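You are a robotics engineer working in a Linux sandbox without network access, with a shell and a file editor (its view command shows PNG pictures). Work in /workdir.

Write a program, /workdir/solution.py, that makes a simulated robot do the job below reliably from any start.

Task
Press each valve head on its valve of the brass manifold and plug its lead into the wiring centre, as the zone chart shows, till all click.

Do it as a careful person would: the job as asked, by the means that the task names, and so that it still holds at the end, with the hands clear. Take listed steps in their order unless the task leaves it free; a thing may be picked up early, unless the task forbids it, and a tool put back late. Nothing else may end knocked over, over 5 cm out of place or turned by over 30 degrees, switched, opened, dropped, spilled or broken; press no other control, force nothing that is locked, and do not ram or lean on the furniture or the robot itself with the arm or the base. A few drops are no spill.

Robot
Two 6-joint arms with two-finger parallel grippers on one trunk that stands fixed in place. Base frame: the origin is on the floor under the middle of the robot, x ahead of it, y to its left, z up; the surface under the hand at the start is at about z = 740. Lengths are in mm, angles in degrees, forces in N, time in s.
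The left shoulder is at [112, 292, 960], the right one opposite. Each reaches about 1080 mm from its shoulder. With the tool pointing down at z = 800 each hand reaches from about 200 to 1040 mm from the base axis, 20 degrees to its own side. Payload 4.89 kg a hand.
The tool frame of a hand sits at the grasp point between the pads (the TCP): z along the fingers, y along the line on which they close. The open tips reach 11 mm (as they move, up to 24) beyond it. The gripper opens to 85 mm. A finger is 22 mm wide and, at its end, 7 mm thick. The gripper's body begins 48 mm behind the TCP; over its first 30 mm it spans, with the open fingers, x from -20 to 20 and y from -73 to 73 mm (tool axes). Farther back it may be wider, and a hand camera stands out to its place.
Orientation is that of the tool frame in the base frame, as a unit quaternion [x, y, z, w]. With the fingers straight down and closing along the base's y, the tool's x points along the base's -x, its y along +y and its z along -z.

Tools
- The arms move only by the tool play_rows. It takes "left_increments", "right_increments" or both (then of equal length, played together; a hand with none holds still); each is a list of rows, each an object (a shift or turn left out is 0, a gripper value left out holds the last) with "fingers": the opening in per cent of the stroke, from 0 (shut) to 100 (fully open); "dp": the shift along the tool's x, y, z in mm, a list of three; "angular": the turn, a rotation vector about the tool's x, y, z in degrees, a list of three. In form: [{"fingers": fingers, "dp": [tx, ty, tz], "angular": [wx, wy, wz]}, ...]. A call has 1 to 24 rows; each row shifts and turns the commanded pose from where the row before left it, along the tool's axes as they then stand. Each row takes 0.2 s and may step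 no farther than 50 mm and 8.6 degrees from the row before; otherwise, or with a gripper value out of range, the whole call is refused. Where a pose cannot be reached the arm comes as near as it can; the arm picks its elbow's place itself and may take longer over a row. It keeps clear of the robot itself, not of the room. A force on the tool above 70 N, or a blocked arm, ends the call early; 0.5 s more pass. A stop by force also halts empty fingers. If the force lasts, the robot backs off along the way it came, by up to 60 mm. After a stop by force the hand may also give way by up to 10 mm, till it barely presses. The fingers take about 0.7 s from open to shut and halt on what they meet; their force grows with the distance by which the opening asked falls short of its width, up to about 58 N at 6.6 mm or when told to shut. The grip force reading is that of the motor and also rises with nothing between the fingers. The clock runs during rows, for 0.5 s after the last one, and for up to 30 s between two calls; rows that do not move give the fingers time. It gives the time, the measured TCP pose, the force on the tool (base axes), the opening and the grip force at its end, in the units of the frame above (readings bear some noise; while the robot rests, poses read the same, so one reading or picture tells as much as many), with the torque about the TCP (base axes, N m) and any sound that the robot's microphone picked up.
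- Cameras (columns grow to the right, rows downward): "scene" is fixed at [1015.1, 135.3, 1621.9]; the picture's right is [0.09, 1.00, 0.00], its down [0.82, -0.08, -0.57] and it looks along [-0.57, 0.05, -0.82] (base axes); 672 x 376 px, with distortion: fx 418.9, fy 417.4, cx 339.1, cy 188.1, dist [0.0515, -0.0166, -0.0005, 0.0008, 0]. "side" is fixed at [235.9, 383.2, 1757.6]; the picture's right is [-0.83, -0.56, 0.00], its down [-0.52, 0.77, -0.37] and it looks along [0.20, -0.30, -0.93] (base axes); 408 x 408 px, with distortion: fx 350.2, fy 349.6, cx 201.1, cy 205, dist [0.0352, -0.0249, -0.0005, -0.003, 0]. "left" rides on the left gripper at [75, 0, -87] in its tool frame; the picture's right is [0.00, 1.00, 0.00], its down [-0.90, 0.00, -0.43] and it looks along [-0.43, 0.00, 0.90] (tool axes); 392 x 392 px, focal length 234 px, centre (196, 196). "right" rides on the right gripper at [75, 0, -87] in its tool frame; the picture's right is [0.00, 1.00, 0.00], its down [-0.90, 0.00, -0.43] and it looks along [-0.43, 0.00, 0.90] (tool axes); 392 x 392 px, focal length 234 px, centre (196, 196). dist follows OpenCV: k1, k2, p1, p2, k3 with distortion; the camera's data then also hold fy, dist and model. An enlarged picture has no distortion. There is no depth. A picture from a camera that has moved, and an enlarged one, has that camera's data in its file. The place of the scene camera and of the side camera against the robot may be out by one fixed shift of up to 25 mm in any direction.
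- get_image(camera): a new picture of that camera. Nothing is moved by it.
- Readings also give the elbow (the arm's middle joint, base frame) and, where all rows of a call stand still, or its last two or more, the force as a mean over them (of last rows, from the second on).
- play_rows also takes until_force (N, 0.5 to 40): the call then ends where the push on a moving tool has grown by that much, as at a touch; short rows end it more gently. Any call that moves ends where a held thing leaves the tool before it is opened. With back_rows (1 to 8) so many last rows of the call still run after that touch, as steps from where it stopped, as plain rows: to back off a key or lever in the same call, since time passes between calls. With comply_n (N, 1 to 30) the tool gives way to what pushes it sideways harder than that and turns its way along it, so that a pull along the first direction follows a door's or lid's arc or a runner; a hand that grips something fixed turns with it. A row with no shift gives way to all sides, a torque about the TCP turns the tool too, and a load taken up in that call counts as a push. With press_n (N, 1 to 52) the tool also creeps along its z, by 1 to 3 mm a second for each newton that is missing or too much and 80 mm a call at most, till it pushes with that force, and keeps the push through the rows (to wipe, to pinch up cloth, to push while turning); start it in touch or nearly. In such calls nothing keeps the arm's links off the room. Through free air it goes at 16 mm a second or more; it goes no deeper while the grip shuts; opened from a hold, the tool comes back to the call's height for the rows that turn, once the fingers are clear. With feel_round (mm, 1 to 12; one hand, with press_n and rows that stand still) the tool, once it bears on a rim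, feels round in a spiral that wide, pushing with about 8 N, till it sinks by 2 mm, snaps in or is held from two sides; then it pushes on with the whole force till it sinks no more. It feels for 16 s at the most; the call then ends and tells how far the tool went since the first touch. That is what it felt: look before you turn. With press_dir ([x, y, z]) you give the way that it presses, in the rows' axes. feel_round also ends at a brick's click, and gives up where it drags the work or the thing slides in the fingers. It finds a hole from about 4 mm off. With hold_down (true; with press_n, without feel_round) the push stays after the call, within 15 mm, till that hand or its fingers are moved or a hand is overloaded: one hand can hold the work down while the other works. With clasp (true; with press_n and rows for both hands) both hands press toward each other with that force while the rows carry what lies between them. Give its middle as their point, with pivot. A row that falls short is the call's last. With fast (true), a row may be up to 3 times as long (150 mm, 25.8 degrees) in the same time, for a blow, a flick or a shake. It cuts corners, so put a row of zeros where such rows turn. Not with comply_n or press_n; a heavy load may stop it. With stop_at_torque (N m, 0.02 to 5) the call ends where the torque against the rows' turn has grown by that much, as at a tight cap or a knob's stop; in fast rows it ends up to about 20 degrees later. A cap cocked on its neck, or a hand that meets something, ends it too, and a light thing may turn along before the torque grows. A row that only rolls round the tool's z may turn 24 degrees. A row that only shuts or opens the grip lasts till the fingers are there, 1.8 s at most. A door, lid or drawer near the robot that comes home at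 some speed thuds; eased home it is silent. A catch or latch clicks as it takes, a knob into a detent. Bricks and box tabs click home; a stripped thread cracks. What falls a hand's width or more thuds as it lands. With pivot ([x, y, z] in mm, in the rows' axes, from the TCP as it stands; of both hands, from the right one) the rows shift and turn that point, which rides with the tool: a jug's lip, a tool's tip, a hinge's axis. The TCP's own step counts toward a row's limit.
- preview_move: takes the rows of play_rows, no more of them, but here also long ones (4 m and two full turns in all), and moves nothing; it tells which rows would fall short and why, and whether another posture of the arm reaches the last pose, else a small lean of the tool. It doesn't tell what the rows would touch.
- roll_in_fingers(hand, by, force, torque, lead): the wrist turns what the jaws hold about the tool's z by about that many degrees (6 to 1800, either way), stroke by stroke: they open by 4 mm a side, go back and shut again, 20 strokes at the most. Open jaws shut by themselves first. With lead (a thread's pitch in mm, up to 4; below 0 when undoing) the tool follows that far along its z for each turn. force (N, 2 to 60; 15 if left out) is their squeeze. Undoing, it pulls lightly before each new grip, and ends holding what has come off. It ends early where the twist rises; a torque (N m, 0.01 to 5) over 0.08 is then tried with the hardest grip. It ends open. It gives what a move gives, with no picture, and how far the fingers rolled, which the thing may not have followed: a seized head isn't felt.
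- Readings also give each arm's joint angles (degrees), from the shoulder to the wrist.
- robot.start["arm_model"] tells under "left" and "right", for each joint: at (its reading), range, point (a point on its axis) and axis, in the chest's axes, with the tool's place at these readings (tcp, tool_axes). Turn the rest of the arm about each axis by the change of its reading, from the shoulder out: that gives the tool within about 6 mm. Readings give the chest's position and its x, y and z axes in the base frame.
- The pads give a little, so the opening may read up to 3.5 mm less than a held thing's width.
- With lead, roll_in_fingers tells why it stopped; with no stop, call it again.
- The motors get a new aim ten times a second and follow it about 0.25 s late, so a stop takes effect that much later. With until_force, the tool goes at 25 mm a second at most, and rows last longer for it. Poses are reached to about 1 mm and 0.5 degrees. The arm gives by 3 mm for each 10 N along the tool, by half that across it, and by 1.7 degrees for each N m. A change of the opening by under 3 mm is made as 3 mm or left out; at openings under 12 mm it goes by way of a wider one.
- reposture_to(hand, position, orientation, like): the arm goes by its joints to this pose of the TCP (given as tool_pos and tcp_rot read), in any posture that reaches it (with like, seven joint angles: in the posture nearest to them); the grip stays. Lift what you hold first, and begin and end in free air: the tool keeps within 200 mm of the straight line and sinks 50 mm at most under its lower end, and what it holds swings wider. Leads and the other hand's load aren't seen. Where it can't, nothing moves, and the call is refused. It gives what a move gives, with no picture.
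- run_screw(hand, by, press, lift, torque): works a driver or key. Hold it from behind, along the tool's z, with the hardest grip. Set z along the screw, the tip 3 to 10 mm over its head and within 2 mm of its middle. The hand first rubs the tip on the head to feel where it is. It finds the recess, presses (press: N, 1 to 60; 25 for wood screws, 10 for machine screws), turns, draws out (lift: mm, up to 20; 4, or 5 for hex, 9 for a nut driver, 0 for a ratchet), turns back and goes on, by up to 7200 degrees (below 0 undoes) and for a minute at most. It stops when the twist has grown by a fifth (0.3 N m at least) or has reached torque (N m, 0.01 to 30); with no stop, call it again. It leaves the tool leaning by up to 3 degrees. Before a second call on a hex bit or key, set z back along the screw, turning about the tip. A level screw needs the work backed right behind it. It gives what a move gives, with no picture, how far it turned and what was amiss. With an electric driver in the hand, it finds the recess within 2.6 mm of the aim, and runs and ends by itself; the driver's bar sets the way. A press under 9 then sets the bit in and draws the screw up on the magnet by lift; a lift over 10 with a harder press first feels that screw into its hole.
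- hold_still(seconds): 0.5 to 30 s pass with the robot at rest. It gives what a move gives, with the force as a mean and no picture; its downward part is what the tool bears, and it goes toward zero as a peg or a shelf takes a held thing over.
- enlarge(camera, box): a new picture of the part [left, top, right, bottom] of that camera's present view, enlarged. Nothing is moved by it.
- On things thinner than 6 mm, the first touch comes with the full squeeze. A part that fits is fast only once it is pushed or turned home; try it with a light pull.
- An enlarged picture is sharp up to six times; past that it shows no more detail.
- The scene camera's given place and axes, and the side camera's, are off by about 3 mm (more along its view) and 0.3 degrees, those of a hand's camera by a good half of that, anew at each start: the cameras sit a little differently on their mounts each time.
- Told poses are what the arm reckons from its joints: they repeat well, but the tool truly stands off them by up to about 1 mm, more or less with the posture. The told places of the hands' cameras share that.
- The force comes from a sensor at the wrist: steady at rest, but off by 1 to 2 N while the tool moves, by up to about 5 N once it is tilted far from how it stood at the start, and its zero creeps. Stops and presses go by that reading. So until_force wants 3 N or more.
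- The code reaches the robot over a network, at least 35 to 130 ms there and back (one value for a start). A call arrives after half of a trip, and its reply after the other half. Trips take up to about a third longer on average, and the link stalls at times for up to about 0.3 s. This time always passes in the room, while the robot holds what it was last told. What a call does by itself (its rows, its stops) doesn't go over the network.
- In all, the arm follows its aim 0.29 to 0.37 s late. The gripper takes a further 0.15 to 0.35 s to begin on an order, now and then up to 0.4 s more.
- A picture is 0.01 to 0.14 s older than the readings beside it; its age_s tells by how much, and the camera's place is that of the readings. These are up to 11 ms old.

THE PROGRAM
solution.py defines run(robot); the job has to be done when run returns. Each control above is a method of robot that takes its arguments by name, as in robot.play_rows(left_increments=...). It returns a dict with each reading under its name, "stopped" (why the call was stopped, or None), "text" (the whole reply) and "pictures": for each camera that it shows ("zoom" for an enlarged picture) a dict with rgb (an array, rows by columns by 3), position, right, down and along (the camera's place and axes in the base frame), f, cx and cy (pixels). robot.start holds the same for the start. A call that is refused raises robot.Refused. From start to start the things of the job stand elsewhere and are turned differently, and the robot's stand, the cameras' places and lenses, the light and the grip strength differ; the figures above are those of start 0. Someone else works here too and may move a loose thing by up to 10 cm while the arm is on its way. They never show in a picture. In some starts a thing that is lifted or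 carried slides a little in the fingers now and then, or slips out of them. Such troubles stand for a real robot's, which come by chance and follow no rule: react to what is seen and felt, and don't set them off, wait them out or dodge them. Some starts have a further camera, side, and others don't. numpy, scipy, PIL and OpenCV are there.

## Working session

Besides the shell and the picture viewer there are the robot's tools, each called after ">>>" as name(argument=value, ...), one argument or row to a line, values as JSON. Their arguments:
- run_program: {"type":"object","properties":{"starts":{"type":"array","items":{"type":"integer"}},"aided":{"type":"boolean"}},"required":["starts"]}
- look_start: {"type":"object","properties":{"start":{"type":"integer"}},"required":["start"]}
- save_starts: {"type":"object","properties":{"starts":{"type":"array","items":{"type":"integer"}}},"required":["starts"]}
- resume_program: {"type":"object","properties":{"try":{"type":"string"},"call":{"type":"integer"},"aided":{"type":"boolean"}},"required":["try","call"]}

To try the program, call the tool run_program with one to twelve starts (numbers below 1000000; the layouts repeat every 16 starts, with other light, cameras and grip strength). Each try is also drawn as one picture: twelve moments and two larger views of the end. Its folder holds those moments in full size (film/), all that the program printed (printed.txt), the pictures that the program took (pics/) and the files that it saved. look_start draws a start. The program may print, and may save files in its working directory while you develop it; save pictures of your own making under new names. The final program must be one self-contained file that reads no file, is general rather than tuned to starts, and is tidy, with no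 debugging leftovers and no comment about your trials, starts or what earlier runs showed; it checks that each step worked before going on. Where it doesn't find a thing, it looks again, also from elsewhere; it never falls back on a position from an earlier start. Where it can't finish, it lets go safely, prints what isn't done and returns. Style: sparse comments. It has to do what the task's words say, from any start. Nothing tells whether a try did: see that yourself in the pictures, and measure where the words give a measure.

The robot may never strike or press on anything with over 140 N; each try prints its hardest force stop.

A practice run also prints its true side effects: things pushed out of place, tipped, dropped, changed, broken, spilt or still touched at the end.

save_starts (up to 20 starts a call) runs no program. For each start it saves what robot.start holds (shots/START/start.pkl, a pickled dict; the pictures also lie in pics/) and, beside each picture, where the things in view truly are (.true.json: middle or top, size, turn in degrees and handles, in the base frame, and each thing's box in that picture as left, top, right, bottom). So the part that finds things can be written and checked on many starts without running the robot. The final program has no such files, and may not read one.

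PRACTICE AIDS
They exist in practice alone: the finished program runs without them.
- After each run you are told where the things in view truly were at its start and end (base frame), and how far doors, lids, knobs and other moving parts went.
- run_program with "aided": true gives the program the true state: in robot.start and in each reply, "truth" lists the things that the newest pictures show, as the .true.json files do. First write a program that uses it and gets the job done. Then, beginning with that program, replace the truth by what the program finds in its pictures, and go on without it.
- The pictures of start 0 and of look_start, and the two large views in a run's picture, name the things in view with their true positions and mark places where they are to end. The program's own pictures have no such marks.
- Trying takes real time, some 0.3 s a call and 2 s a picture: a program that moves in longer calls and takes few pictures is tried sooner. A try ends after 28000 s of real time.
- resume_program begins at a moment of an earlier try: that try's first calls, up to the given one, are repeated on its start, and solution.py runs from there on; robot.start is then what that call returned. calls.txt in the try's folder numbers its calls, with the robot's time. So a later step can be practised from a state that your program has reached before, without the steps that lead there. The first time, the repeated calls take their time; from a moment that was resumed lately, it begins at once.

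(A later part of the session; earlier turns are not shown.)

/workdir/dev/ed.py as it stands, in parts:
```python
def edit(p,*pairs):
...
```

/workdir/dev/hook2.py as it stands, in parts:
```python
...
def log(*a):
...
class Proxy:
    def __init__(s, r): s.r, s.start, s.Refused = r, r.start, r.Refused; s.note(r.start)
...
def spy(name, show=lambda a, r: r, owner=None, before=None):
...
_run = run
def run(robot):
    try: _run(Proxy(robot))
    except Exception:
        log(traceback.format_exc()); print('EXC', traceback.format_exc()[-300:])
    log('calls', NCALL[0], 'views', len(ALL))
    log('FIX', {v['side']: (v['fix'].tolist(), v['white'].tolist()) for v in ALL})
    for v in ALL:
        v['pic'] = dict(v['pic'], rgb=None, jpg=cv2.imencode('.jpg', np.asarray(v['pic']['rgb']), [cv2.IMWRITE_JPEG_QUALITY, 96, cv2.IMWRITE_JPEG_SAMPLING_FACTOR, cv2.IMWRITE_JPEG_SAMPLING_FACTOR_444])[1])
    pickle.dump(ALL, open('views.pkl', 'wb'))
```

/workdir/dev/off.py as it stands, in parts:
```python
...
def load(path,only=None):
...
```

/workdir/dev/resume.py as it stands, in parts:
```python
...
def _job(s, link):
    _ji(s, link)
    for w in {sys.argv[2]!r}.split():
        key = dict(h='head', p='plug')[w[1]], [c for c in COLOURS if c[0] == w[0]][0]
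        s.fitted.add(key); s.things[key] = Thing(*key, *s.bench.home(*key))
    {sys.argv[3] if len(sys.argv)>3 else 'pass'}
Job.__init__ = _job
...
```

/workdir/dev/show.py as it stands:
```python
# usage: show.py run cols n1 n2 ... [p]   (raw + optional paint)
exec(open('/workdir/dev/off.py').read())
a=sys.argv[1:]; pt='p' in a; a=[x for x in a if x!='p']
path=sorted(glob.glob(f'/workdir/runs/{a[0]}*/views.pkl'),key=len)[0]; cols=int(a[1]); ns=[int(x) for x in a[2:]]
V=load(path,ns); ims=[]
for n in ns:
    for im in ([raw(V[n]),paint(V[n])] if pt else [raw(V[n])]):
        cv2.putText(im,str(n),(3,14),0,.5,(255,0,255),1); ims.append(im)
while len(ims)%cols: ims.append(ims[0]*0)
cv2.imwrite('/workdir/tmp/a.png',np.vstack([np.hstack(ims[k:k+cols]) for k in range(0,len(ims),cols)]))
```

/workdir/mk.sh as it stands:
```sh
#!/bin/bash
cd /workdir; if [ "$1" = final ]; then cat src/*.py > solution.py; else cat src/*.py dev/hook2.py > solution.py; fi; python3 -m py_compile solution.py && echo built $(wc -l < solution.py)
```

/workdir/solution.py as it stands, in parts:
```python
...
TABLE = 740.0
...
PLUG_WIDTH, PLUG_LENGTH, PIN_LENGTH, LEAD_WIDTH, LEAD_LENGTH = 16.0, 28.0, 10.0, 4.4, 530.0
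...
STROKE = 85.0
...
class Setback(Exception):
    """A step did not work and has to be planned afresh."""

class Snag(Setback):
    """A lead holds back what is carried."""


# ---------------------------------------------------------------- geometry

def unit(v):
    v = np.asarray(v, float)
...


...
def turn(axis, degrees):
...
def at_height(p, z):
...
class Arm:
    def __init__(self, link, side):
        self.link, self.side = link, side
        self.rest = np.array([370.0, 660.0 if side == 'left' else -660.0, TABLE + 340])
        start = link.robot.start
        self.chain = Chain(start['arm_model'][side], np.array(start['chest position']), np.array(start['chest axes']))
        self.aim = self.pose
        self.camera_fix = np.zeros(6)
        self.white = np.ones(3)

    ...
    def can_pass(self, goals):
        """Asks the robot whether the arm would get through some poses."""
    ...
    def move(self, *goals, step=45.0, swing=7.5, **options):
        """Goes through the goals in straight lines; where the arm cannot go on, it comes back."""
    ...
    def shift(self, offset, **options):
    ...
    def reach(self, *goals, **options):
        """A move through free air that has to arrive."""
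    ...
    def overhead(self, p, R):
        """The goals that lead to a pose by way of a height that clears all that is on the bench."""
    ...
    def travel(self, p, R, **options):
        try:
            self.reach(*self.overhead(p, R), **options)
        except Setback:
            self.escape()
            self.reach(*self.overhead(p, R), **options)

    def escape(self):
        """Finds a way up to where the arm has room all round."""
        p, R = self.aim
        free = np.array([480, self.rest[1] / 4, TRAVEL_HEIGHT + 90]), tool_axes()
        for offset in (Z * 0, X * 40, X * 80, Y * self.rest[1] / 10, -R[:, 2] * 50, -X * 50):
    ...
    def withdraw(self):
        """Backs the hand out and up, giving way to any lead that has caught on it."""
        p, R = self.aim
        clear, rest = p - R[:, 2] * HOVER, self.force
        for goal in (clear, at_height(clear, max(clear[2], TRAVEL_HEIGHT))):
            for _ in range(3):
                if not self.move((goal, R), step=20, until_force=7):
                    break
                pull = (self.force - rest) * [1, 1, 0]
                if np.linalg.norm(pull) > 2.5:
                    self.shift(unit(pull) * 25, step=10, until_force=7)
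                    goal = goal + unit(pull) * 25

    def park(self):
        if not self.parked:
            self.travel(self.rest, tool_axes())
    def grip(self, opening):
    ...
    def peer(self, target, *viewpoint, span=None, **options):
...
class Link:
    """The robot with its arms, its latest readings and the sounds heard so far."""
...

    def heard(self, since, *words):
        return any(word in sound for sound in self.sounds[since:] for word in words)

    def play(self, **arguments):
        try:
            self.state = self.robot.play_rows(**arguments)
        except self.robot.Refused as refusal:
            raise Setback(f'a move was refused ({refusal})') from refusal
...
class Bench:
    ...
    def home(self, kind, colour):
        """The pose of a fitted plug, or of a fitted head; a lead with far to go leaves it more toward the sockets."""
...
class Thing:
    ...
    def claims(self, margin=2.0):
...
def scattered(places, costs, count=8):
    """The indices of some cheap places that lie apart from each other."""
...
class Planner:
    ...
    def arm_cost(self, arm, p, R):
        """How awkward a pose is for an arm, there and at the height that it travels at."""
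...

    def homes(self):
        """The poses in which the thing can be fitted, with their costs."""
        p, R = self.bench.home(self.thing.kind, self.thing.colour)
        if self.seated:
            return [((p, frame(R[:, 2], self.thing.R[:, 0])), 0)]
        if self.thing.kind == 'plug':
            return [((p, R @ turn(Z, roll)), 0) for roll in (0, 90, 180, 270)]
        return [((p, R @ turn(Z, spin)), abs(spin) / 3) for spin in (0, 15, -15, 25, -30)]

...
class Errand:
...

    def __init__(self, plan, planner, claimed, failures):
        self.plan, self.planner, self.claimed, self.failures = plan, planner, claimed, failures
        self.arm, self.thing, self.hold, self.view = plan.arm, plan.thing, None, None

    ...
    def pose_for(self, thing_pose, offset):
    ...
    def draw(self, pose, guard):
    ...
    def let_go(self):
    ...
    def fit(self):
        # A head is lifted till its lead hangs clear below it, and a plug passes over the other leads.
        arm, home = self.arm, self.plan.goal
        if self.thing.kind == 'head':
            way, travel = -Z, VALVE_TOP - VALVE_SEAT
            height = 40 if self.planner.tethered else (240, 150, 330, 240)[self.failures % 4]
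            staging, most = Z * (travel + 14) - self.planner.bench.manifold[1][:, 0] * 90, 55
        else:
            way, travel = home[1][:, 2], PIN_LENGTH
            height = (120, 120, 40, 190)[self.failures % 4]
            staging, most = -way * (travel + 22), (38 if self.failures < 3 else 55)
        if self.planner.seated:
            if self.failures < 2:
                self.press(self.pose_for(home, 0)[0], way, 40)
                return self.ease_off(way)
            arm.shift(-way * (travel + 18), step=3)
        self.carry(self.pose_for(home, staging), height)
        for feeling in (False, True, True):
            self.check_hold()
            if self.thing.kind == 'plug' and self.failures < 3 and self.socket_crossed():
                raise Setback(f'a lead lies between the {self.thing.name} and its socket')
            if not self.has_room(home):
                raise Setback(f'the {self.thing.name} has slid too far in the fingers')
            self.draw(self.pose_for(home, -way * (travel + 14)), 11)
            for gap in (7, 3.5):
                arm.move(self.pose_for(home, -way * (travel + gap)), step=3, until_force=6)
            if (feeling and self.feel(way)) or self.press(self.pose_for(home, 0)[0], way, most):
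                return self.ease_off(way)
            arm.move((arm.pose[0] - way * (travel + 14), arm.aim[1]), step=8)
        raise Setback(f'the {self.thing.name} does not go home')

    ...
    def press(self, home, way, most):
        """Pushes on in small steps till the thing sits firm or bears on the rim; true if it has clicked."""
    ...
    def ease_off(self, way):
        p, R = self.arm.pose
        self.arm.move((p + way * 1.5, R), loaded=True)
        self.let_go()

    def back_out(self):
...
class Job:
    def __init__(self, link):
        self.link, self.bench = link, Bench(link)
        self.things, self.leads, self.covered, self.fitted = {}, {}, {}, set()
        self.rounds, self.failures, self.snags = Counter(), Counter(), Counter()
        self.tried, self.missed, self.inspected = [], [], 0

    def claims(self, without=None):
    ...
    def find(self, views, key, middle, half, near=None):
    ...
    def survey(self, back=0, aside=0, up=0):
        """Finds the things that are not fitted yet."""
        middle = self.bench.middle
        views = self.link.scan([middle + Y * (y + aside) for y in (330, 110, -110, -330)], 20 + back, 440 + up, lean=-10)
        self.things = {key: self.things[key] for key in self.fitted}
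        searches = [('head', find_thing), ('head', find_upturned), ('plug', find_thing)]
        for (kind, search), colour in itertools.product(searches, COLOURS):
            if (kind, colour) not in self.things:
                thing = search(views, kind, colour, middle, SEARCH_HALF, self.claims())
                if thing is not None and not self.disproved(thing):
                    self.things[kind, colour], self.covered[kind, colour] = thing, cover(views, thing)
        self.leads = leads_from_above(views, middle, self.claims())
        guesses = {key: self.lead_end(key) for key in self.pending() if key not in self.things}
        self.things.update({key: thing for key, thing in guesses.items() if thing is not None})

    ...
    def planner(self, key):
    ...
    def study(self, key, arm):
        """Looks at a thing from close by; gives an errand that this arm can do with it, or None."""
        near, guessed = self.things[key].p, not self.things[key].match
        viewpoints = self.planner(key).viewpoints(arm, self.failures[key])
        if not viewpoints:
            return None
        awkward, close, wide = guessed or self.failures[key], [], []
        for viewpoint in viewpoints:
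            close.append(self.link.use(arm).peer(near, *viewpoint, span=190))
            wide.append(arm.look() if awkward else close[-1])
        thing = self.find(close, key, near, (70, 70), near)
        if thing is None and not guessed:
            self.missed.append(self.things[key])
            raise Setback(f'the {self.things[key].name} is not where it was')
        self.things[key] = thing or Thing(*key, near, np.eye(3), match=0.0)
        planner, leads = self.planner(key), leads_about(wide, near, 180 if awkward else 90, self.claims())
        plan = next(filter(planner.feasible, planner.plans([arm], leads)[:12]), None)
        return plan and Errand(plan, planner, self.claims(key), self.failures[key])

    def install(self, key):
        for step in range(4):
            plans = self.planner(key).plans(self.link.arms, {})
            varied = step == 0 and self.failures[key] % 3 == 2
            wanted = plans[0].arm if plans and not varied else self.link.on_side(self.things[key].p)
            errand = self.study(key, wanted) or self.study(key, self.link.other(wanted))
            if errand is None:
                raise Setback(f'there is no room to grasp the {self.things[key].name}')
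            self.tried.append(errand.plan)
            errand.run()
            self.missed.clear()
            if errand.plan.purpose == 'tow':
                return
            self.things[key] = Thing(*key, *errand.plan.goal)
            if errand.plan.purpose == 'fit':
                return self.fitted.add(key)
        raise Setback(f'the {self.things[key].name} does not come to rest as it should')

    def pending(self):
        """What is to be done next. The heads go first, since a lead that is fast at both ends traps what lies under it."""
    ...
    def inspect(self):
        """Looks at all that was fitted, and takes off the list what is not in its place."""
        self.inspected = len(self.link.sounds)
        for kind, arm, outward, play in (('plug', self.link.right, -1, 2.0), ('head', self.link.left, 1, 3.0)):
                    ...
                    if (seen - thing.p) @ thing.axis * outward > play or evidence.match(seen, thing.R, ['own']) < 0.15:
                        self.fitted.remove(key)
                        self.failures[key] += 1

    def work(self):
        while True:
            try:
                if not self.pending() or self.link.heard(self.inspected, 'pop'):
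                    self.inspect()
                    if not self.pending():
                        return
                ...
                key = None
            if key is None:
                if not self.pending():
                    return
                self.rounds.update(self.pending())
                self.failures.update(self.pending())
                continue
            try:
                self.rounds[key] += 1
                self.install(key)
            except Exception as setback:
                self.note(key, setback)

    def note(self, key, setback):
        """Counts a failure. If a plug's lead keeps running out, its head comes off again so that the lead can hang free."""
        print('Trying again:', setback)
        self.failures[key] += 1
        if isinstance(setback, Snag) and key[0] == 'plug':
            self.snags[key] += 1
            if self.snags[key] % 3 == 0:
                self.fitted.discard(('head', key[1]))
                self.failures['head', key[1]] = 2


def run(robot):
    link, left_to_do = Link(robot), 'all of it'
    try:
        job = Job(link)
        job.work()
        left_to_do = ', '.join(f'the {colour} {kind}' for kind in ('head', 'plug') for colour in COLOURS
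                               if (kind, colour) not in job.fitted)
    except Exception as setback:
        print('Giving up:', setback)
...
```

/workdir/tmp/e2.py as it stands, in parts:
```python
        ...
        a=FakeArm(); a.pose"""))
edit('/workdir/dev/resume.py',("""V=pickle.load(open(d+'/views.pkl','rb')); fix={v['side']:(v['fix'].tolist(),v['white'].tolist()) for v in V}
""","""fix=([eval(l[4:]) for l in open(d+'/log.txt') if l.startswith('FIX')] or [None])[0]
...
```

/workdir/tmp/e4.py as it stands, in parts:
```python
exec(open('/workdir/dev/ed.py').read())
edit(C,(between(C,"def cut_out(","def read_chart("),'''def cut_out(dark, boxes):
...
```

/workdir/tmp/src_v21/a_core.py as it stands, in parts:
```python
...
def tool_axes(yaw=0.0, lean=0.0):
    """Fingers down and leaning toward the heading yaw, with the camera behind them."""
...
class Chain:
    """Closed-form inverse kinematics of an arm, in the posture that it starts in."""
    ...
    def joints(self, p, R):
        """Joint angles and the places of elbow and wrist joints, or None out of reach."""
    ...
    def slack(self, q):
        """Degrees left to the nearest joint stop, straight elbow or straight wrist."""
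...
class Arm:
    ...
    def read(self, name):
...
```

```bash
cd /workdir; cat dev/mont.py | head -20; d=runs/025_start73; python3 dev/mont.py tmp/a.png 3 1 0 $d/x0_h.png $d/x1_h.png $d/x2_h.png $d/x0_s.png $d/x1_s.png $d/x2_s.png
```

```text
import sys,cv2,numpy as np
# usage: mont.py out cols scale rot files...
out,cols,sc,rot=sys.argv[1],int(sys.argv[2]),float(sys.argv[3]),int(sys.argv[4])
ims=[]
for f in sys.argv[5:]:
    i=cv2.imread(f)
    if rot: i=i[::-1,::-1]
    i=cv2.resize(i,None,fx=sc,fy=sc,interpolation=cv2.INTER_CUBIC if sc>1 else cv2.INTER_AREA)
    cv2.putText(i,f.split('/')[-1][:-4],(3,12),0,0.45,(255,0,255),1)
    ims.append(i)
H=max(i.shape[0] for i in ims);W=max(i.shape[1] for i in ims)
ims=[cv2.copyMakeBorder(i,0,H-i.shape[0],0,W-i.shape[1],0) for i in ims]
while len(ims)%cols: ims.append(np.zeros_like(ims[0]))
cv2.imwrite(out,np.vstack([np.hstack(ims[k:k+cols]) for k in range(0,len(ims),cols)]))
```

View /workdir/tmp/a.png

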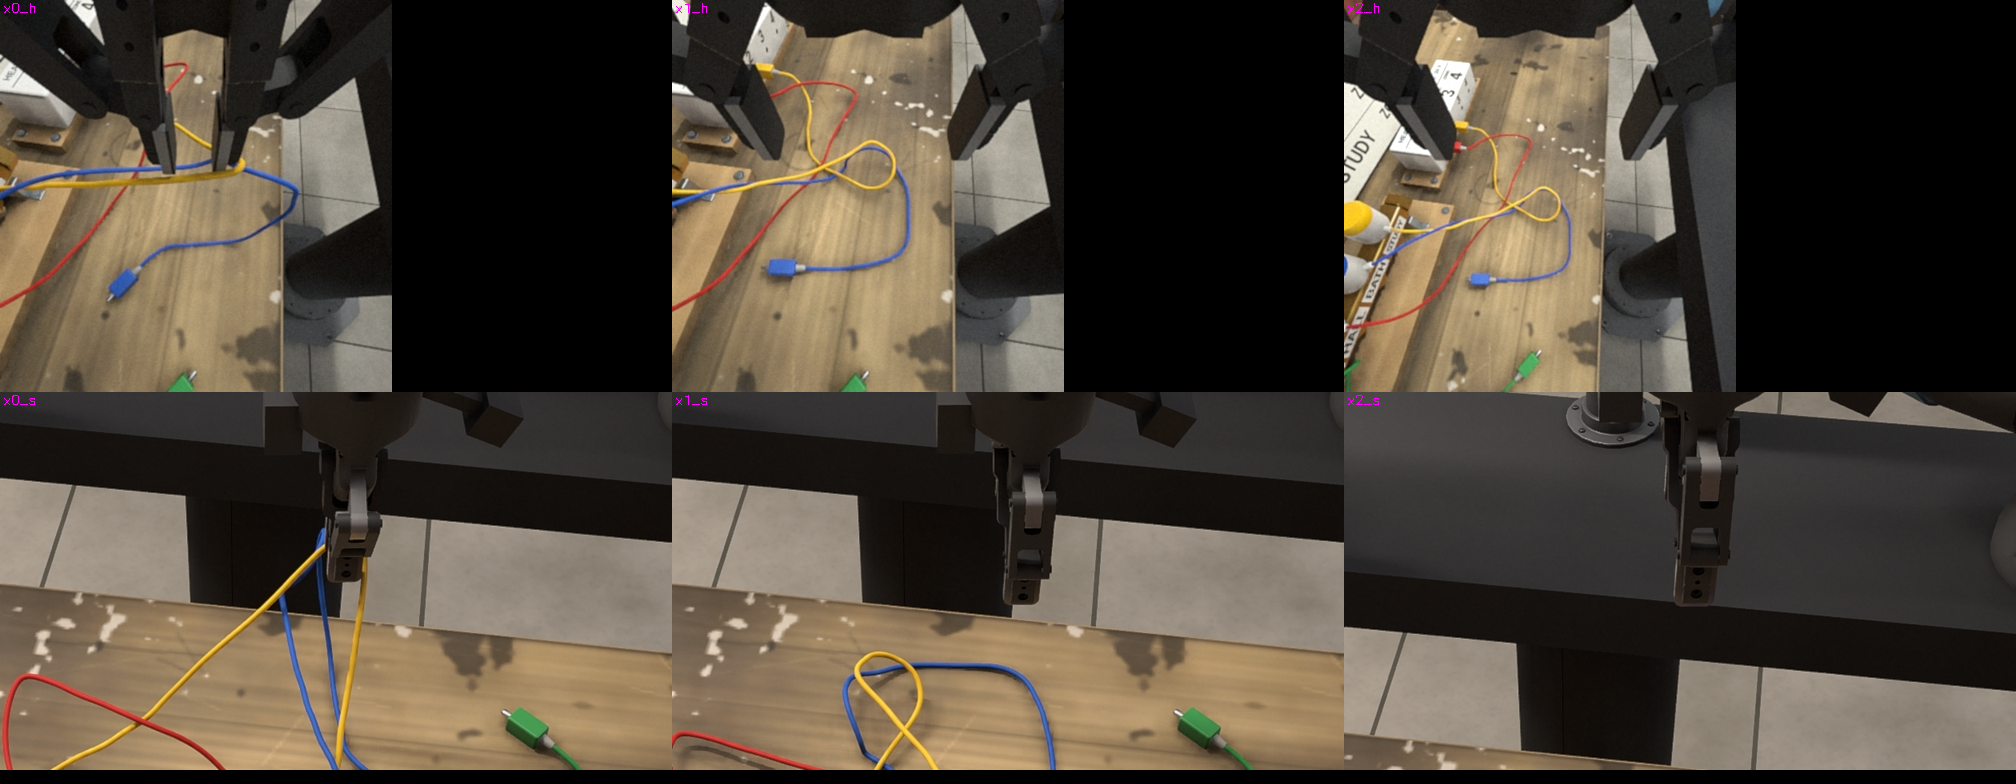

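```bash
cd /workdir
grep -h "heard @" runs/0{16,18,21,23,24}_*/log.txt | sed 's/.*@[0-9]* //; s/ \[.*//' | sort | uniq -c; cat > tmp/r.py <<'E'
import pickle,glob,numpy as np
exec(open('/workdir/src/a_core.py').read())
np.set_printoptions(precision=0,suppress=True,linewidth=200)
for f in sorted(glob.glob('/workdir/shots/*/start.pkl'))[:20]:
    s=pickle.load(open(f,'rb'))
    print(f.split('/')[-2],{k:np.array(v['position']) for k,v in s['pictures'].items() if k in('side','scene')}, np.array(s['chest position']))
c=Chain(s['arm_model']['left'],np.array(s['chest position']),np.array(s['chest axes']))
for z in (1350,1400,1440):
    print(z)
    for x in range(600,300,-50):
        print(x,' '.join('%4s'%('-' if (j:=c.joints(np.array([x,y,z]),tool_axes(0))) is None else '%.0f'%c.slack(j[0])) for y in range(500,-201,-50)))
print(c.joints(np.array([450,200,1400]),tool_axes(0)))
E
python3 tmp/r.py
```

```text
     12 pop
    479 snap
     13 thud
0 {'scene': array([1015.,  135., 1622.]), 'side': array([ 236.,  383., 1758.])} [ -0.  -0. 960.]
1 {'scene': array([ 671., -554., 1525.]), 'side': array([  82.,  115., 2034.])} [  0.   0. 960.]
10 {'scene': array([ 888.,  140., 1532.]), 'side': array([ 191.,  247., 1730.])} [ -0.  -0. 960.]
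11 {'scene': array([ 248.,  916., 1612.]), 'side': array([ 199., -186., 1803.])} [ -0.   0. 960.]
12 {'scene': array([ 941., -372., 1520.]), 'side': array([ 176.,  -55., 1732.])} [ -0.   0. 960.]
13 {'scene': array([ 302., -593., 1415.]), 'side': array([ -23.,  211., 2029.])} [  0.   0. 960.]
14 {'scene': array([ 120., 1015., 1507.]), 'side': array([ 423.,  -74., 1771.])} [ -0.  -0. 960.]
15 {'scene': array([-152., 1110., 1942.]), 'side': array([ 341.,  -12., 1799.])} [  0.  -0. 960.]
2 {'scene': array([  88., -302., 1585.]), 'side': array([ 147.,  126., 2080.])} [  0.  -0. 960.]
3 {'scene': array([1029.,  -62., 1656.]), 'side': array([ 417.,   79., 1812.])} [ -0.   0. 960.]
4 {'scene': array([  75.,  613., 1319.]), 'side': array([ 173., -155., 1698.])} [  0.   0. 960.]
5 {'scene': array([  59.,  618., 1400.]), 'side': array([ 349., -164., 1770.])} [  0.  -0. 960.]
6 {'scene': array([  86.,  581., 1430.]), 'side': array([ 163.,  -84., 1740.])} [  0.  -0. 960.]
7 {'scene': array([ 297.,  635., 1452.]), 'side': array([ 164., -208., 1720.])} [  0.  -0. 960.]
8 {'scene': array([ 217., -627., 1410.]), 'side': array([ 129.,   12., 1739.])} [ -0.   0. 960.]
9 {'scene': array([ 929., -320., 1485.]), 'side': array([ 198., -689., 1113.])} [ -0.   0. 960.]
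1350
600   24   25   25   24   22   19   14    6   -9    -    -    -    -    -    -
550   33   34   34   34   32   29   25   20   13    1    -    -    -    -    -
500   41   42   42   41   40   37   34   30   24   16    4    -    -    -    -
450   47   48   48   47   46   44   41   37   32   25   17    3    -    -    -
400   52   53   53   52   51   49   46   43   38   32   25   15   -3    -    -
350   56   56   56   56   55   53   50   47   43   38   31   22    9    -    -
1400
600    1    3    3    2   -3    -    -    -    -    -    -    -    -    -    -
550   17   18   18   17   15   11    5   -7    -    -    -    -    -    -    -
500   26   28   28   27   25   22   18   12    2    -    -    -    -    -    -
450   34   35   35   34   32   30   26   22   15    4    -    -    -    -    -
400   39   40   40   39   38   36   33   29   23   15    3    -    -    -    -
350   43   44   44   44   42   40   38   34   29   22   13   -2    -    -    -
1440
600    -    -    -    -    -    -    -    -    -    -    -    -    -    -    -
550  -10   -6   -6   -9    -    -    -    -    -    -    -    -    -    -    -
500   10   12   12   11    8    3   -6    -    -    -    -    -    -    -    -
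450   20   21   21   20   18   15   10    2    -    -    -    -    -    -    -
400   27   28   28   27   25   23   19   13    5    -    -    -    -    -    -
350   32   32   32   32   30   28   25   20   14    3    -    -    -    -    -
(array([12.,  4., 44., 49., 90., 12.]), (array([  90.,  406., 1384.]), array([ 379.,  345., 1642.]), array([ 352.,  221., 1642.]), array([ 450.,  200., 1642.])))
```

```bash
cd /workdir; cp -r src tmp/src_v21b; cat dev/ed.py; cat > tmp/e22.py <<'E'
exec(open('/workdir/dev/ed.py').read())
edit(A,
('''class Snag(Setback):
    """A lead holds back what is carried."""
''','''class Snag(Setback):
    """A lead holds back what is carried."""


class Jam(Setback):
    """Something keeps a thing from going home."""
'''),
('''        self.aim = self.pose
        self.camera_fix''','''        self.aim, self.among_leads = self.pose, None
        self.camera_fix'''),
('''        try:
            self.reach(*self.overhead(p, R), **options)
        except Setback:
            self.escape()
            self.reach(*self.overhead(p, R), **options)

    def escape(self):
        """Finds a way up to where the arm has room all round."""
''','''        """Goes to a pose over all that is on the bench, by feel as long as a lead may be hanging on the hand."""
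        if self.among_leads:
            options['until_force'] = 14
        for mishap in range(4):
            try:
                self.reach(*self.overhead(p, R), **options)
                break
            except Setback:
                if mishap == (3 if self.among_leads else 1):
                    raise
                if not self.shed(mishap):
                    self.escape()
        if p[2] > TABLE + 335:
            self.among_leads = None

    def shed(self, attempt):
        """If a lead has stopped the hand, gives it slack and works the fingers so that it drops off."""
        if not self.among_leads or not self.link.state['stopped']:
            return False
        p, R = self.among_leads
        self.move((p, R), step=20, until_force=20)
        self.grip(0)
        if attempt:
            roll = self.chain.joints(p, R)[0][5] * self.chain.signs[5]
            self.move((p, R @ turn(Z, -np.sign(roll) * 80 * attempt)), until_force=20)
        self.shift(Z * 80, step=20, until_force=7)
        self.grip(STROKE)
        return True

    def escape(self):
        """Finds a way up to where the arm has room all round."""
'''),
('''                    goal = goal + unit(pull) * 25
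''','''                    goal = goal + unit(pull) * 25
        self.grip(STROKE)
        self.among_leads = self.aim
'''),
('''    def heard(self, since, *words):
        return any(word in sound for sound in self.sounds[since:] for word in words)
''','''    def heard(self, since, *words):
        return sum(any(word in sound for word in words) for sound in self.sounds[since:])

    def latched(self, since=0):
        """How many more things have been heard to click in than to come out."""
        return self.heard(since, 'snap', 'click') - self.heard(since, 'pop')
'''))
edit(E,
('''    def homes(self):''','''    def dangling(self, arm, start, goal):
        """Poses that lift a held head till its plug swings free, put the plug on a bare spot and lay the lead from there."""
        spots, valve = self.bench.spots, self.bench.home('head', self.thing.colour)
        costs = self.spot_costs + abs(np.linalg.norm((spots - valve[0])[:, :2], axis=1) - 260) / 4
        ends = [(at_height(p, TABLE + 270), R) for p, R in (start, goal)]
        for k in scattered(spots, costs, 20):
            over = [(spots[k] - valve[1][:, 0] * 40 + Z * (LEAD_LENGTH + more), goal[1]) for more in (110, -10)]
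            if np.isfinite(self.arm_cost(arm, *over[0])) and arm.can_pass([ends[0], *over, ends[1]]):
                return [ends[0], *over, ends[1]]
        return ends

    def homes(self):'''))
edit(F,
('''    def __init__(self, plan, planner, claimed, failures):
        self.plan, self.planner, self.claimed, self.failures = plan, planner, claimed, failures
''','''    def __init__(self, plan, planner, claimed, failures, afresh):
        self.plan, self.planner, self.claimed, self.failures, self.afresh = plan, planner, claimed, failures, afresh
'''),
('''            if self.failures < 2:
                self.press(self.pose_for(home, 0)[0], way, 40)
                return self.ease_off(way)
            arm.shift(-way * (travel + 18), step=3)
''','''            if not self.afresh:
                self.press(self.pose_for(home, 0)[0], way, 42)
                return self.ease_off(way)
            arm.shift(-way * (travel + 18), step=3)
        if self.afresh and self.thing.kind == 'head' and not self.planner.tethered:
            for pose in self.planner.dangling(arm, arm.aim, self.pose_for(home, staging)):
                self.draw(pose, 11)
            height = 240
'''),
("(240, 150, 330, 240)[self.failures % 4]", "(240, 150, 240, 190)[self.failures % 4]"),
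("raise Setback(f'the {self.thing.name} does not go home')", "raise Jam(f'the {self.thing.name} does not go home')"),
('''        p, R = self.arm.pose
        self.arm.move((p + way * 1.5, R), loaded=True)
        self.let_go()
''','''        (p, R), heard = self.arm.pose, len(self.arm.link.sounds)
        self.arm.move((p + way * 1.5, R), loaded=True)
        self.let_go()
        self.sprang_back = self.arm.link.latched(heard) < 0
'''),
("self.arm, self.thing, self.hold, self.view = plan.arm, plan.thing, None, None", "self.arm, self.thing, self.hold, self.view, self.sprang_back = plan.arm, plan.thing, None, None, False"),
('''        self.things, self.leads, self.covered, self.fitted = {}, {}, {}, set()
        self.rounds, self.failures, self.snags = Counter(), Counter(), Counter()
        self.tried, self.missed, self.inspected = [], [], 0
''','''        self.things, self.leads, self.covered = {}, {}, {}
        # What is done, what is in place but not to be trusted, what has to come off first, and what was found loose.
        self.fitted, self.doubtful, self.afresh, self.faulty = set(), set(), set(), set()
        self.rounds, self.failures, self.trouble = Counter(), Counter(), Counter()
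        self.tried, self.missed, self.inspected, self.unheard = [], [], 0, 0
'''),
("for key in self.fitted}\n        searches", "for key in self.fitted | self.doubtful}\n        searches"),
("        thing = self.find(close, key, near, (70, 70), near)\n", "        thing = self.things[key] if key in self.doubtful else self.find(close, key, near, (70, 70), near)\n"),
("self.claims(key), self.failures[key])", "self.claims(key), self.failures[key], key in self.afresh)"),
('''            self.tried.append(errand.plan)
''','''            self.tried.append(errand.plan)
            self.doubtful.discard(key)
'''),
('''            if errand.plan.purpose == 'fit':
                return self.fitted.add(key)
''','''            if errand.sprang_back:
                self.doubtful.add(key)
                raise Jam(f'the {self.things[key].name} sprang back')
            if errand.plan.purpose == 'fit':
                self.afresh.discard(key)
                return self.fitted.add(key)
'''),
('''                        self.fitted.remove(key)
                        self.failures[key] += 1
''','''                        self.fitted.remove(key)
                        self.failures[key] += 1
                        (self.afresh if key in self.faulty else self.faulty).add(key)
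        # A head that has come loose can sit just as low as a fast one, so an unexplained sound has them all pressed again.
        if self.link.latched() + self.unheard < len(self.fitted):
            self.unheard = len(self.fitted) - self.link.latched()
            self.doubtful |= {key for key in self.fitted if key[0] == 'head'}
            self.fitted -= self.doubtful
'''))
s=open(F).read()
a=s.index("            if key is None:\n                if not self.pending():"); b=s.index("def run(robot)")
s=s[:a]+'''            if key is None:
                if not self.pending():
                    return
                for key in self.pending():
                    self.note(key, Setback(f'the {key[1]} {key[0]} is not to be seen'))
                continue
            try:
                self.install(key)
                self.note(key)
            except Exception as setback:
                self.note(key, setback)

    def note(self, key, setback=None):
        """Counts a round. If a plug keeps giving trouble, its head comes off again so that the lead can hang free."""
        kind, colour = key
        self.rounds[key] += 1
        if setback is not None:
            print('Trying again:', setback)
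            self.failures[key] += 1
        if isinstance(setback, Jam):
            self.afresh.add(key)
        if kind == 'plug' and key not in self.fitted:
            self.trouble[colour] += 4 if isinstance(setback, Snag) else 1
            if self.trouble[colour] >= 8 and ('head', colour) in self.fitted:
                self.trouble[colour] = 0
                self.fitted.remove(('head', colour))
                self.doubtful.add(('head', colour))
                self.afresh.add(('head', colour))


'''+s[b:]
open(F,'w').write(s)
E
python3 tmp/e22.py; cat >> dev/hook2.py <<'E'
spy('shed', lambda a, r: r or None, Arm)
spy('dangling', lambda a, r: [p for p, R in r], Planner)
E
./mk.sh; cat > tmp/x1.py <<'E'

def run(robot):
    link = Link(Proxy(robot)); arm = link.left
    arm.among_leads = arm.aim
    arm.peer(np.array([478, 355, 740.]), 20, 440, lean=-10)
    print(arm.pose[0], arm.force, link.sounds); print(open('log.txt').read())
E
cat src/*.py dev/hook2.py tmp/x1.py > solution.py
```

```text
def edit(p,*pairs):
    s=open(p).read()
    for a,b in pairs:
        assert s.count(a)==1,(p,a[:80],s.count(a)); s=s.replace(a,b)
    open(p,'w').write(s)
def between(p,a,b):
    s=open(p).read(); i=s.index(a); return s[i:s.index(b,i)] if b else s[i:]
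A,B,C,D,E,F=('/workdir/src/'+n+'.py' for n in('a_core','b_vision','c_fixtures','d_things','e_plan','f_job')); H='/workdir/dev/hook2.py'
built 2064
```

>>> resume_program(
  try="024_start73",
  call=665,
)

```text
start 73: the program ran to its end; ended at 1136 s after 8 calls; force stops 0; side effects: none; picture: runs/026_start73/film.png
truly, at the start (base frame, mm): green valve lead middle [388.0, 351.0, 744.0]; green valve head middle [317.0, 198.0, 761.0], turned -4.0 degrees; green zone plug middle [396.0, 218.0, 748.0], turned 179.0 degrees; red valve lead middle [354.0, -37.0, 742.0]; red valve head middle [395.0, 50.0, 761.0], turned 99.0 degrees; red zone plug middle [510.0, -34.0, 748.0], turned 0.0 degrees; blue valve lead middle [334.0, -122.0, 740.0]; blue valve head middle [456.0, 14.0, 761.0], turned 165.0 degrees; blue zone plug middle [408.0, -34.0, 748.0], turned 0.0 degrees; yellow valve lead middle [491.0, 294.0, 743.0]; yellow valve head middle [447.0, 134.0, 766.0], turned 159.0 degrees; yellow zone plug middle [499.0, 124.0, 748.0], turned 159.0 degrees; zone chart middle [808.0, -36.0, 876.0], turned -94.0 degrees
truly, at the end (base frame, mm): green valve lead middle [535.0, 344.0, 765.0]; green valve head middle [625.0, 293.0, 856.0], turned -58.0 degrees; green zone plug middle [389.0, 242.0, 748.0], turned 143.0 degrees; red valve lead middle [512.0, 24.0, 770.0]; red valve head middle [625.0, 231.0, 856.0], turned -73.0 degrees; red zone plug middle [585.0, -75.0, 784.0], turned -89.0 degrees; blue valve lead middle [442.0, 72.0, 770.0]; blue valve head middle [625.0, 169.0, 856.0], turned -58.0 degrees; blue zone plug middle [483.0, 141.0, 750.0], turned 92.0 degrees; yellow valve lead middle [477.0, 20.0, 784.0];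 yellow valve head middle [625.0, 107.0, 856.0], turned -89.0 degrees; yellow zone plug middle [585.0, -124.0, 784.0], turned -93.0 degrees
[ 518.2  354.4 1081.2] [0.2 0.4 0. ] []
   stop @1 row 2 (left hand): touch [ 22.1  -2.6 -10.4]
grip @3 v0 w 0.0 z 936.6 
shed @5 v0 True
```

```bash
cd /workdir; python3 - <<'E'
exec(open('/workdir/dev/ed.py').read())
edit(A,("self.move((p, R), step=20, until_force=20)\n        self.grip(0)","self.move(*self.overhead(p, R), step=20, until_force=20)\n        self.grip(0)"))
edit('/workdir/dev/resume.py',("    {sys.argv[3] if","    s.unheard = len(s.fitted)\n    {sys.argv[3] if"))
E
grep "^30[4-9] \|^31[0-2] " runs/024_start66/trace.txt | cut -c1-120; grep "^49[5-9] \|^50[0-2] " runs/024_start80/trace.txt | cut -c1-120; python3 dev/resume.py 024_start80 "gh rh bh yh"
```

```text
305 517 move r 1  [548.1  -2.6 804.9] F [ 0.5 -0.2 -2.5] w 42.8  
306 520 move r 12 {'until_force': 4} [548.8  -3.4 775.3] F [ 1.   0.2 -1.4] w 42.8 stopped in row 12 (right hand): the f
307 522 g r 1  [548.8  -3.4 775.3] F [ 0.3  0.5 -0.9] w 59.2  
308 525 move r 4 {'until_force': 7} [497.4   5.9 805.1] F [ 0.2 -0.6 -1.7] w 59.2  
309 531 move r 7 {'until_force': 7} [498.4   5.1 935. ] F [ 0.  -0.1 -2.1] w 59.2  
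310 537 move r 24  [ 401.1 -493.6 1043.9] F [ 0.   0.7 -0.3] w 59.2  
311 539 move r 8  [ 369.  -660.6 1079. ] F [-1.3  0.3  0. ] w 59.2  
312 543 move l 15  [522.7  29.9 932.9] F [-1.  -0.1  0. ] w 85.2  
495 879 move l 1  [625.  342.2 876.6] F [-4.5 -2.1 16.2] w 42.0  
496 880 move l 1  [625.  342.2 876.5] F [-6.1 -4.1 21.1] w 42.0  
497 881 move l 1  [625.  342.1 876.6] F [-1.5 -0.9  5.2] w 42.0  
498 882 g l 1  [625.  342.2 876.6] F [-0.2  0.2 -0.3] w 59.1  
499 885 move l 4 {'until_force': 7} [624.9 342.  935. ] F [-1.  -0.2 -1.1] w 59.1  
500 886 move l 1 {'until_force': 7} [625.  342.  934.8] F [-0.3 -0.3 -1.1] w 59.1  
501 888 move l 7  [ 477.1  449.9 1110.7] F [-0.8 -0.1 -0.2] w 85.1  
502 889 scan l 1  [ 477.3  449.4 1111. ] F [-0.4 -0.5 -0.2] w 85.1  
built 2064
```

>>> resume_program(
  try="024_start80",
  call=513,
)

```text
start 80: the program ran to its end; ended at 2183 s after 613 calls; force stops 0; side effects: none; picture: runs/027_start80/film.png
truly, at the start (base frame, mm): green valve lead middle [416.0, 373.0, 745.0]; green valve head middle [392.0, 198.0, 761.0], turned 1.0 degrees; green zone plug middle [349.0, 294.0, 748.0], turned 159.0 degrees; red valve lead middle [454.0, -135.0, 744.0]; red valve head middle [532.0, -9.0, 761.0], turned 158.0 degrees; red zone plug middle [487.0, 7.0, 748.0], turned -2.0 degrees; blue valve lead middle [298.0, -46.0, 727.0]; blue valve head middle [409.0, 109.0, 762.0], turned -21.0 degrees; blue zone plug middle [374.0, 18.0, 748.0], turned -28.0 degrees; yellow valve lead middle [434.0, 231.0, 745.0]; yellow valve head middle [315.0, 101.0, 762.0], turned 114.0 degrees; yellow zone plug middle [517.0, 166.0, 748.0], turned 175.0 degrees; zone chart middle [855.0, 201.0, 876.0], turned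 -84.0 degrees
truly, at the end (base frame, mm): green valve lead middle [541.0, 101.0, 783.0]; green valve head middle [625.0, 343.0, 856.0], turned -58.0 degrees; green zone plug middle [586.0, -125.0, 784.0], turned -90.0 degrees; red valve lead middle [484.0, 119.0, 767.0]; red valve head middle [625.0, 281.0, 856.0], turned -75.0 degrees; red zone plug middle [586.0, -25.0, 784.0], turned -90.0 degrees; blue valve lead middle [493.0, 3.0, 766.0]; blue valve head middle [625.0, 219.0, 856.0], turned -59.0 degrees; blue zone plug middle [586.0, -175.0, 784.0], turned -90.0 degrees; yellow valve lead middle [515.0, 121.0, 766.0]; yellow valve head middle [625.0, 157.0, 856.0], turned -88.0 degrees; yellow zone plug middle [585.0, -75.0, 784.0], turned -63.0 degrees
Trying again: the red plug is held back
Trying again: the red plug is held back
Trying again: the yellow plug is held back
Trying again: the yellow plug is held back
All heads and plugs have clicked home.
```

```bash
cd /workdir; cat > dev/lg.sh <<'E'
#!/bin/bash
cut -c1-${2:-150} /workdir/runs/$1*/log.txt | grep -v "^find\|^way\|^survey\|: touch\|^FIX\|^sight_hold\|heard.*snap" | sed 's/| nominal.*//; s/  */ /g'
E
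chmod +x dev/lg.sh; dev/lg.sh 027 200; grep "^survey" runs/027*/log.txt | cut -c1-20 | tr '\n' ' '
```

```text
__init__ @0 v0 [624.9, 249.7, 740.0, 599.9, -100.4, 740.0, 863.5, 196.9, 879.0, 288.80000000000064, 0.08, 0.14, 7.16, 4.3]
======== @14 v4 plug red
run @24 v7 [482.2 218.7 775.1] left fit cost 38 open 25 tilt 4->12 goal [585.7 -25.4 784.4]
SETBACK @39 v8 the red plug is held back
======== @52 v12 plug red
run @66 v18 [483. 226.2 772.2] left fit cost 52 open 34 tilt 20->20 goal [585.7 -25.4 784.4]
SETBACK @80 v19 the red plug is held back
======== @93 v23 head red
run @104 v26 [624.9 280.7 875. ] left fit cost 5 open 61 tilt 0->0 goal [624.9 280.7 856. ]
 heard @110 pop [ 0.5 -0.8 -1.7]
dangling @111 v27 [array([ 625.1, 280.2, 1010. ]), array([ 457.6, 144.3, 1380. ]), array([ 457.6, 144.3, 1260. ]), array([ 534.9, 279.9, 1010. ])] 
press @136 v28 1 off [ 0.3 0. -0. ] F [-5. 0. 32.6] 
inspect @147 v30 fitted 4 
======== @162 v34 plug yellow
run @173 v37 [518.6 234.1 778.1] left fit cost 31 open 34 tilt 12->12 goal [585.8 -75.4 784.4]
SETBACK @188 v38 the yellow plug is held back
======== @203 v42 plug red
run @217 v48 [451.4 195.5 780.2] left fit cost 124 open 25 tilt 25->42 goal [585.7 -25.4 784.4]
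press @244 v50 1 off [1.5 0.2 0.5] F [-22.9 1.7 2.7] 
======== @262 v54 plug yellow
run @276 v60 [528. 227. 772.5] left lay cost 128 open 37 tilt 45->0 goal [488.8 94.6 748. ]
run @305 v68 [477.9 96.4 772.1] left fit cost 49 open 34 tilt 30->30 goal [585.8 -75.4 784.4]
SETBACK @319 v69 the yellow plug is held back
======== @333 v73 head yellow
run @345 v76 [625. 156.7 875. ] left fit cost 5 open 61 tilt 0->0 goal [625. 156.7 856. ]
 heard @351 pop [ 0.5 -0.2 -2.1]
dangling @352 v77 [array([ 625.1, 156.4, 1010. ]), array([ 518.8, 304.7, 1380. ]), array([ 518.8, 304.7, 1260. ]), array([ 535.2, 156. , 1010. ])] 
press @374 v78 1 off [-0.2 -0. -0.1] F [-3.2 1. 21.5] 
inspect @395 v82 fitted 5 
======== @408 v86 plug yellow
run @423 v92 [529.2 189.4 772.8] left fit cost 134 open 25 tilt 19->12 goal [585.8 -75.4 784.4]
press @449 v94 1 off [ 2.6 0.3 -3.1] F [-22.4 1.1 -1.6] 
======== @470 v98 plug blue
run @482 v101 [425.1 16.5 766.7] left lay cost 94 open 46 tilt 50->0 goal [428.8 4.6 748. ]
run @509 v106 [417.5 -2.1 772.1] left fit cost 13 open 34 tilt 30->30 goal [ 586.1 -175.4 784.4]
press @534 v108 1 off [ 0.2 -0.1 0.3] F [-24.1 4.2 2.2] 
======== @554 v112 plug green
run @566 v115 [388.5 277.4 772.1] left fit cost 23 open 34 tilt 30->30 goal [ 586. -125.4 784.4]
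press @591 v117 1 off [0.1 0.2 0.2] F [-21.7 4.2 0.4] 
inspect @612 v121 fitted 8 
calls 613 views 121
survey @14 v4 gp [36 survey @52 v12 gp [3 survey @93 v23 rh [6 survey @162 v34 gp [ survey @203 v42 gp [ survey @262 v54 gp [ survey @333 v73 yh [ survey @408 v86 gp [ survey @470 v98 gp [ survey @554 v112 gp  
```

```bash
cd /workdir; python3 dev/show.py 027 4 20 27 31 51 70 77 83 93 117 118 119 120
```

```text
(no output)
```

View /workdir/tmp/a.png

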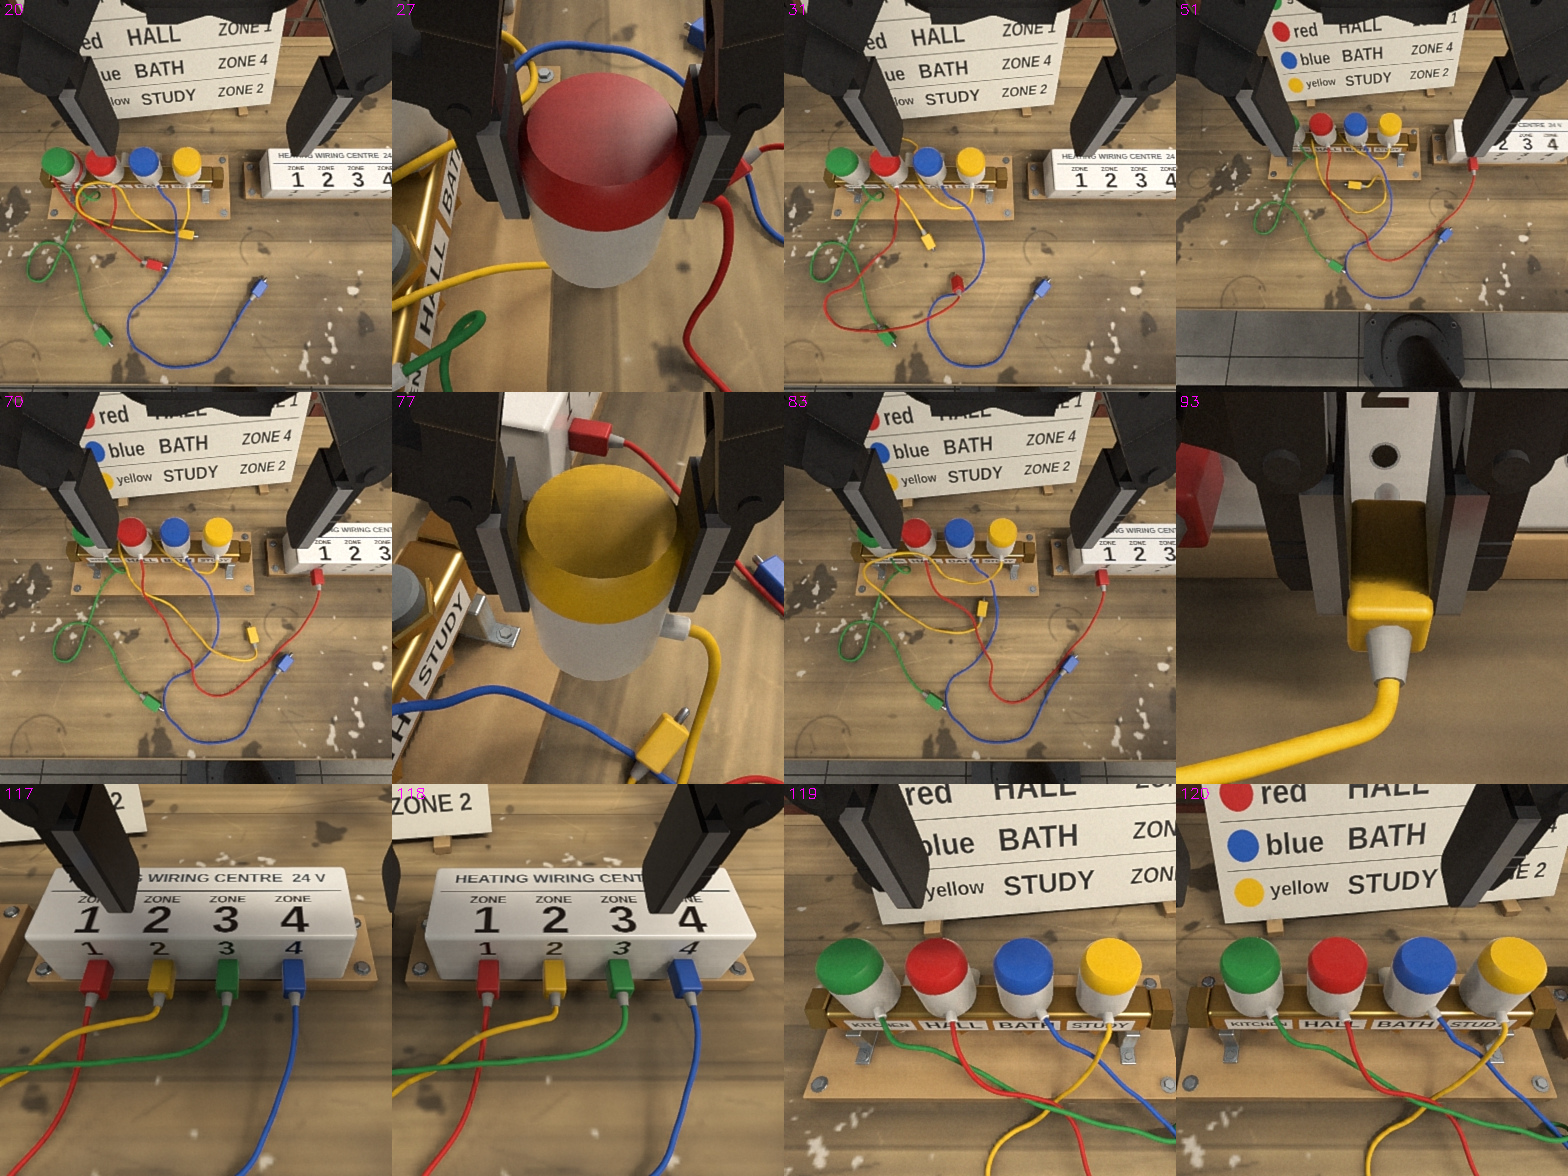

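```bash
cd /workdir; sed -i 's/axis=1) - 260) \/ 4/axis=1) - 330) \/ 4/' src/e_plan.py; python3 dev/resume.py 024_start66 "yh rh"
```

```text
built 2064
```

>>> resume_program(
  try="024_start66",
  call=311,
)

```text
start 66: the program ran to its end; ended at 2261 s after 816 calls; force stops 0; side effects: none; picture: runs/028_start66/film.png
truly, at the start (base frame, mm): green valve lead middle [382.0, 115.0, 752.0]; green valve head middle [464.0, 34.0, 761.0], turned -88.0 degrees; green zone plug middle [458.0, 135.0, 748.0], turned 180.0 degrees; red valve lead middle [533.0, -258.0, 745.0]; red valve head middle [602.0, -151.0, 761.0], turned 12.0 degrees; red zone plug middle [552.0, -76.0, 748.0], turned 8.0 degrees; blue valve lead middle [498.0, -131.0, 746.0]; blue valve head middle [560.0, 8.0, 761.0], turned -40.0 degrees; blue zone plug middle [467.0, -58.0, 748.0], turned -5.0 degrees; yellow valve lead middle [499.0, 212.0, 745.0]; yellow valve head middle [386.0, 49.0, 761.0], turned -15.0 degrees; yellow zone plug middle [583.0, 121.0, 748.0], turned 174.0 degrees; zone chart middle [905.0, 17.0, 876.0], turned -96.0 degrees
truly, at the end (base frame, mm): green valve lead middle [563.0, 50.0, 792.0]; green valve head middle [675.0, 293.0, 856.0], turned -55.0 degrees; green zone plug middle [636.0, -175.0, 784.0], turned 90.0 degrees; red valve lead middle [566.0, 22.0, 777.0]; red valve head middle [675.0, 231.0, 856.0], turned -74.0 degrees; red zone plug middle [635.0, -75.0, 783.0], turned -90.0 degrees; blue valve lead middle [602.0, -79.0, 795.0]; blue valve head middle [675.0, 169.0, 856.0], turned -50.0 degrees; blue zone plug middle [636.0, -225.0, 784.0], turned 81.0 degrees; yellow valve lead middle [573.0, -49.0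, 788.0]; yellow valve head middle [675.0, 107.0, 856.0], turned -91.0 degrees; yellow zone plug middle [636.0, -125.0, 784.0], turned -90.0 degrees
Trying again: there is no room to grasp the yellow plug
Trying again: the blue plug slipped
Trying again: the blue plug is held back
Trying again: something is in the way of the blue lead
Trying again: the fingers did not close cleanly on the blue plug
All heads and plugs have clicked home.
```

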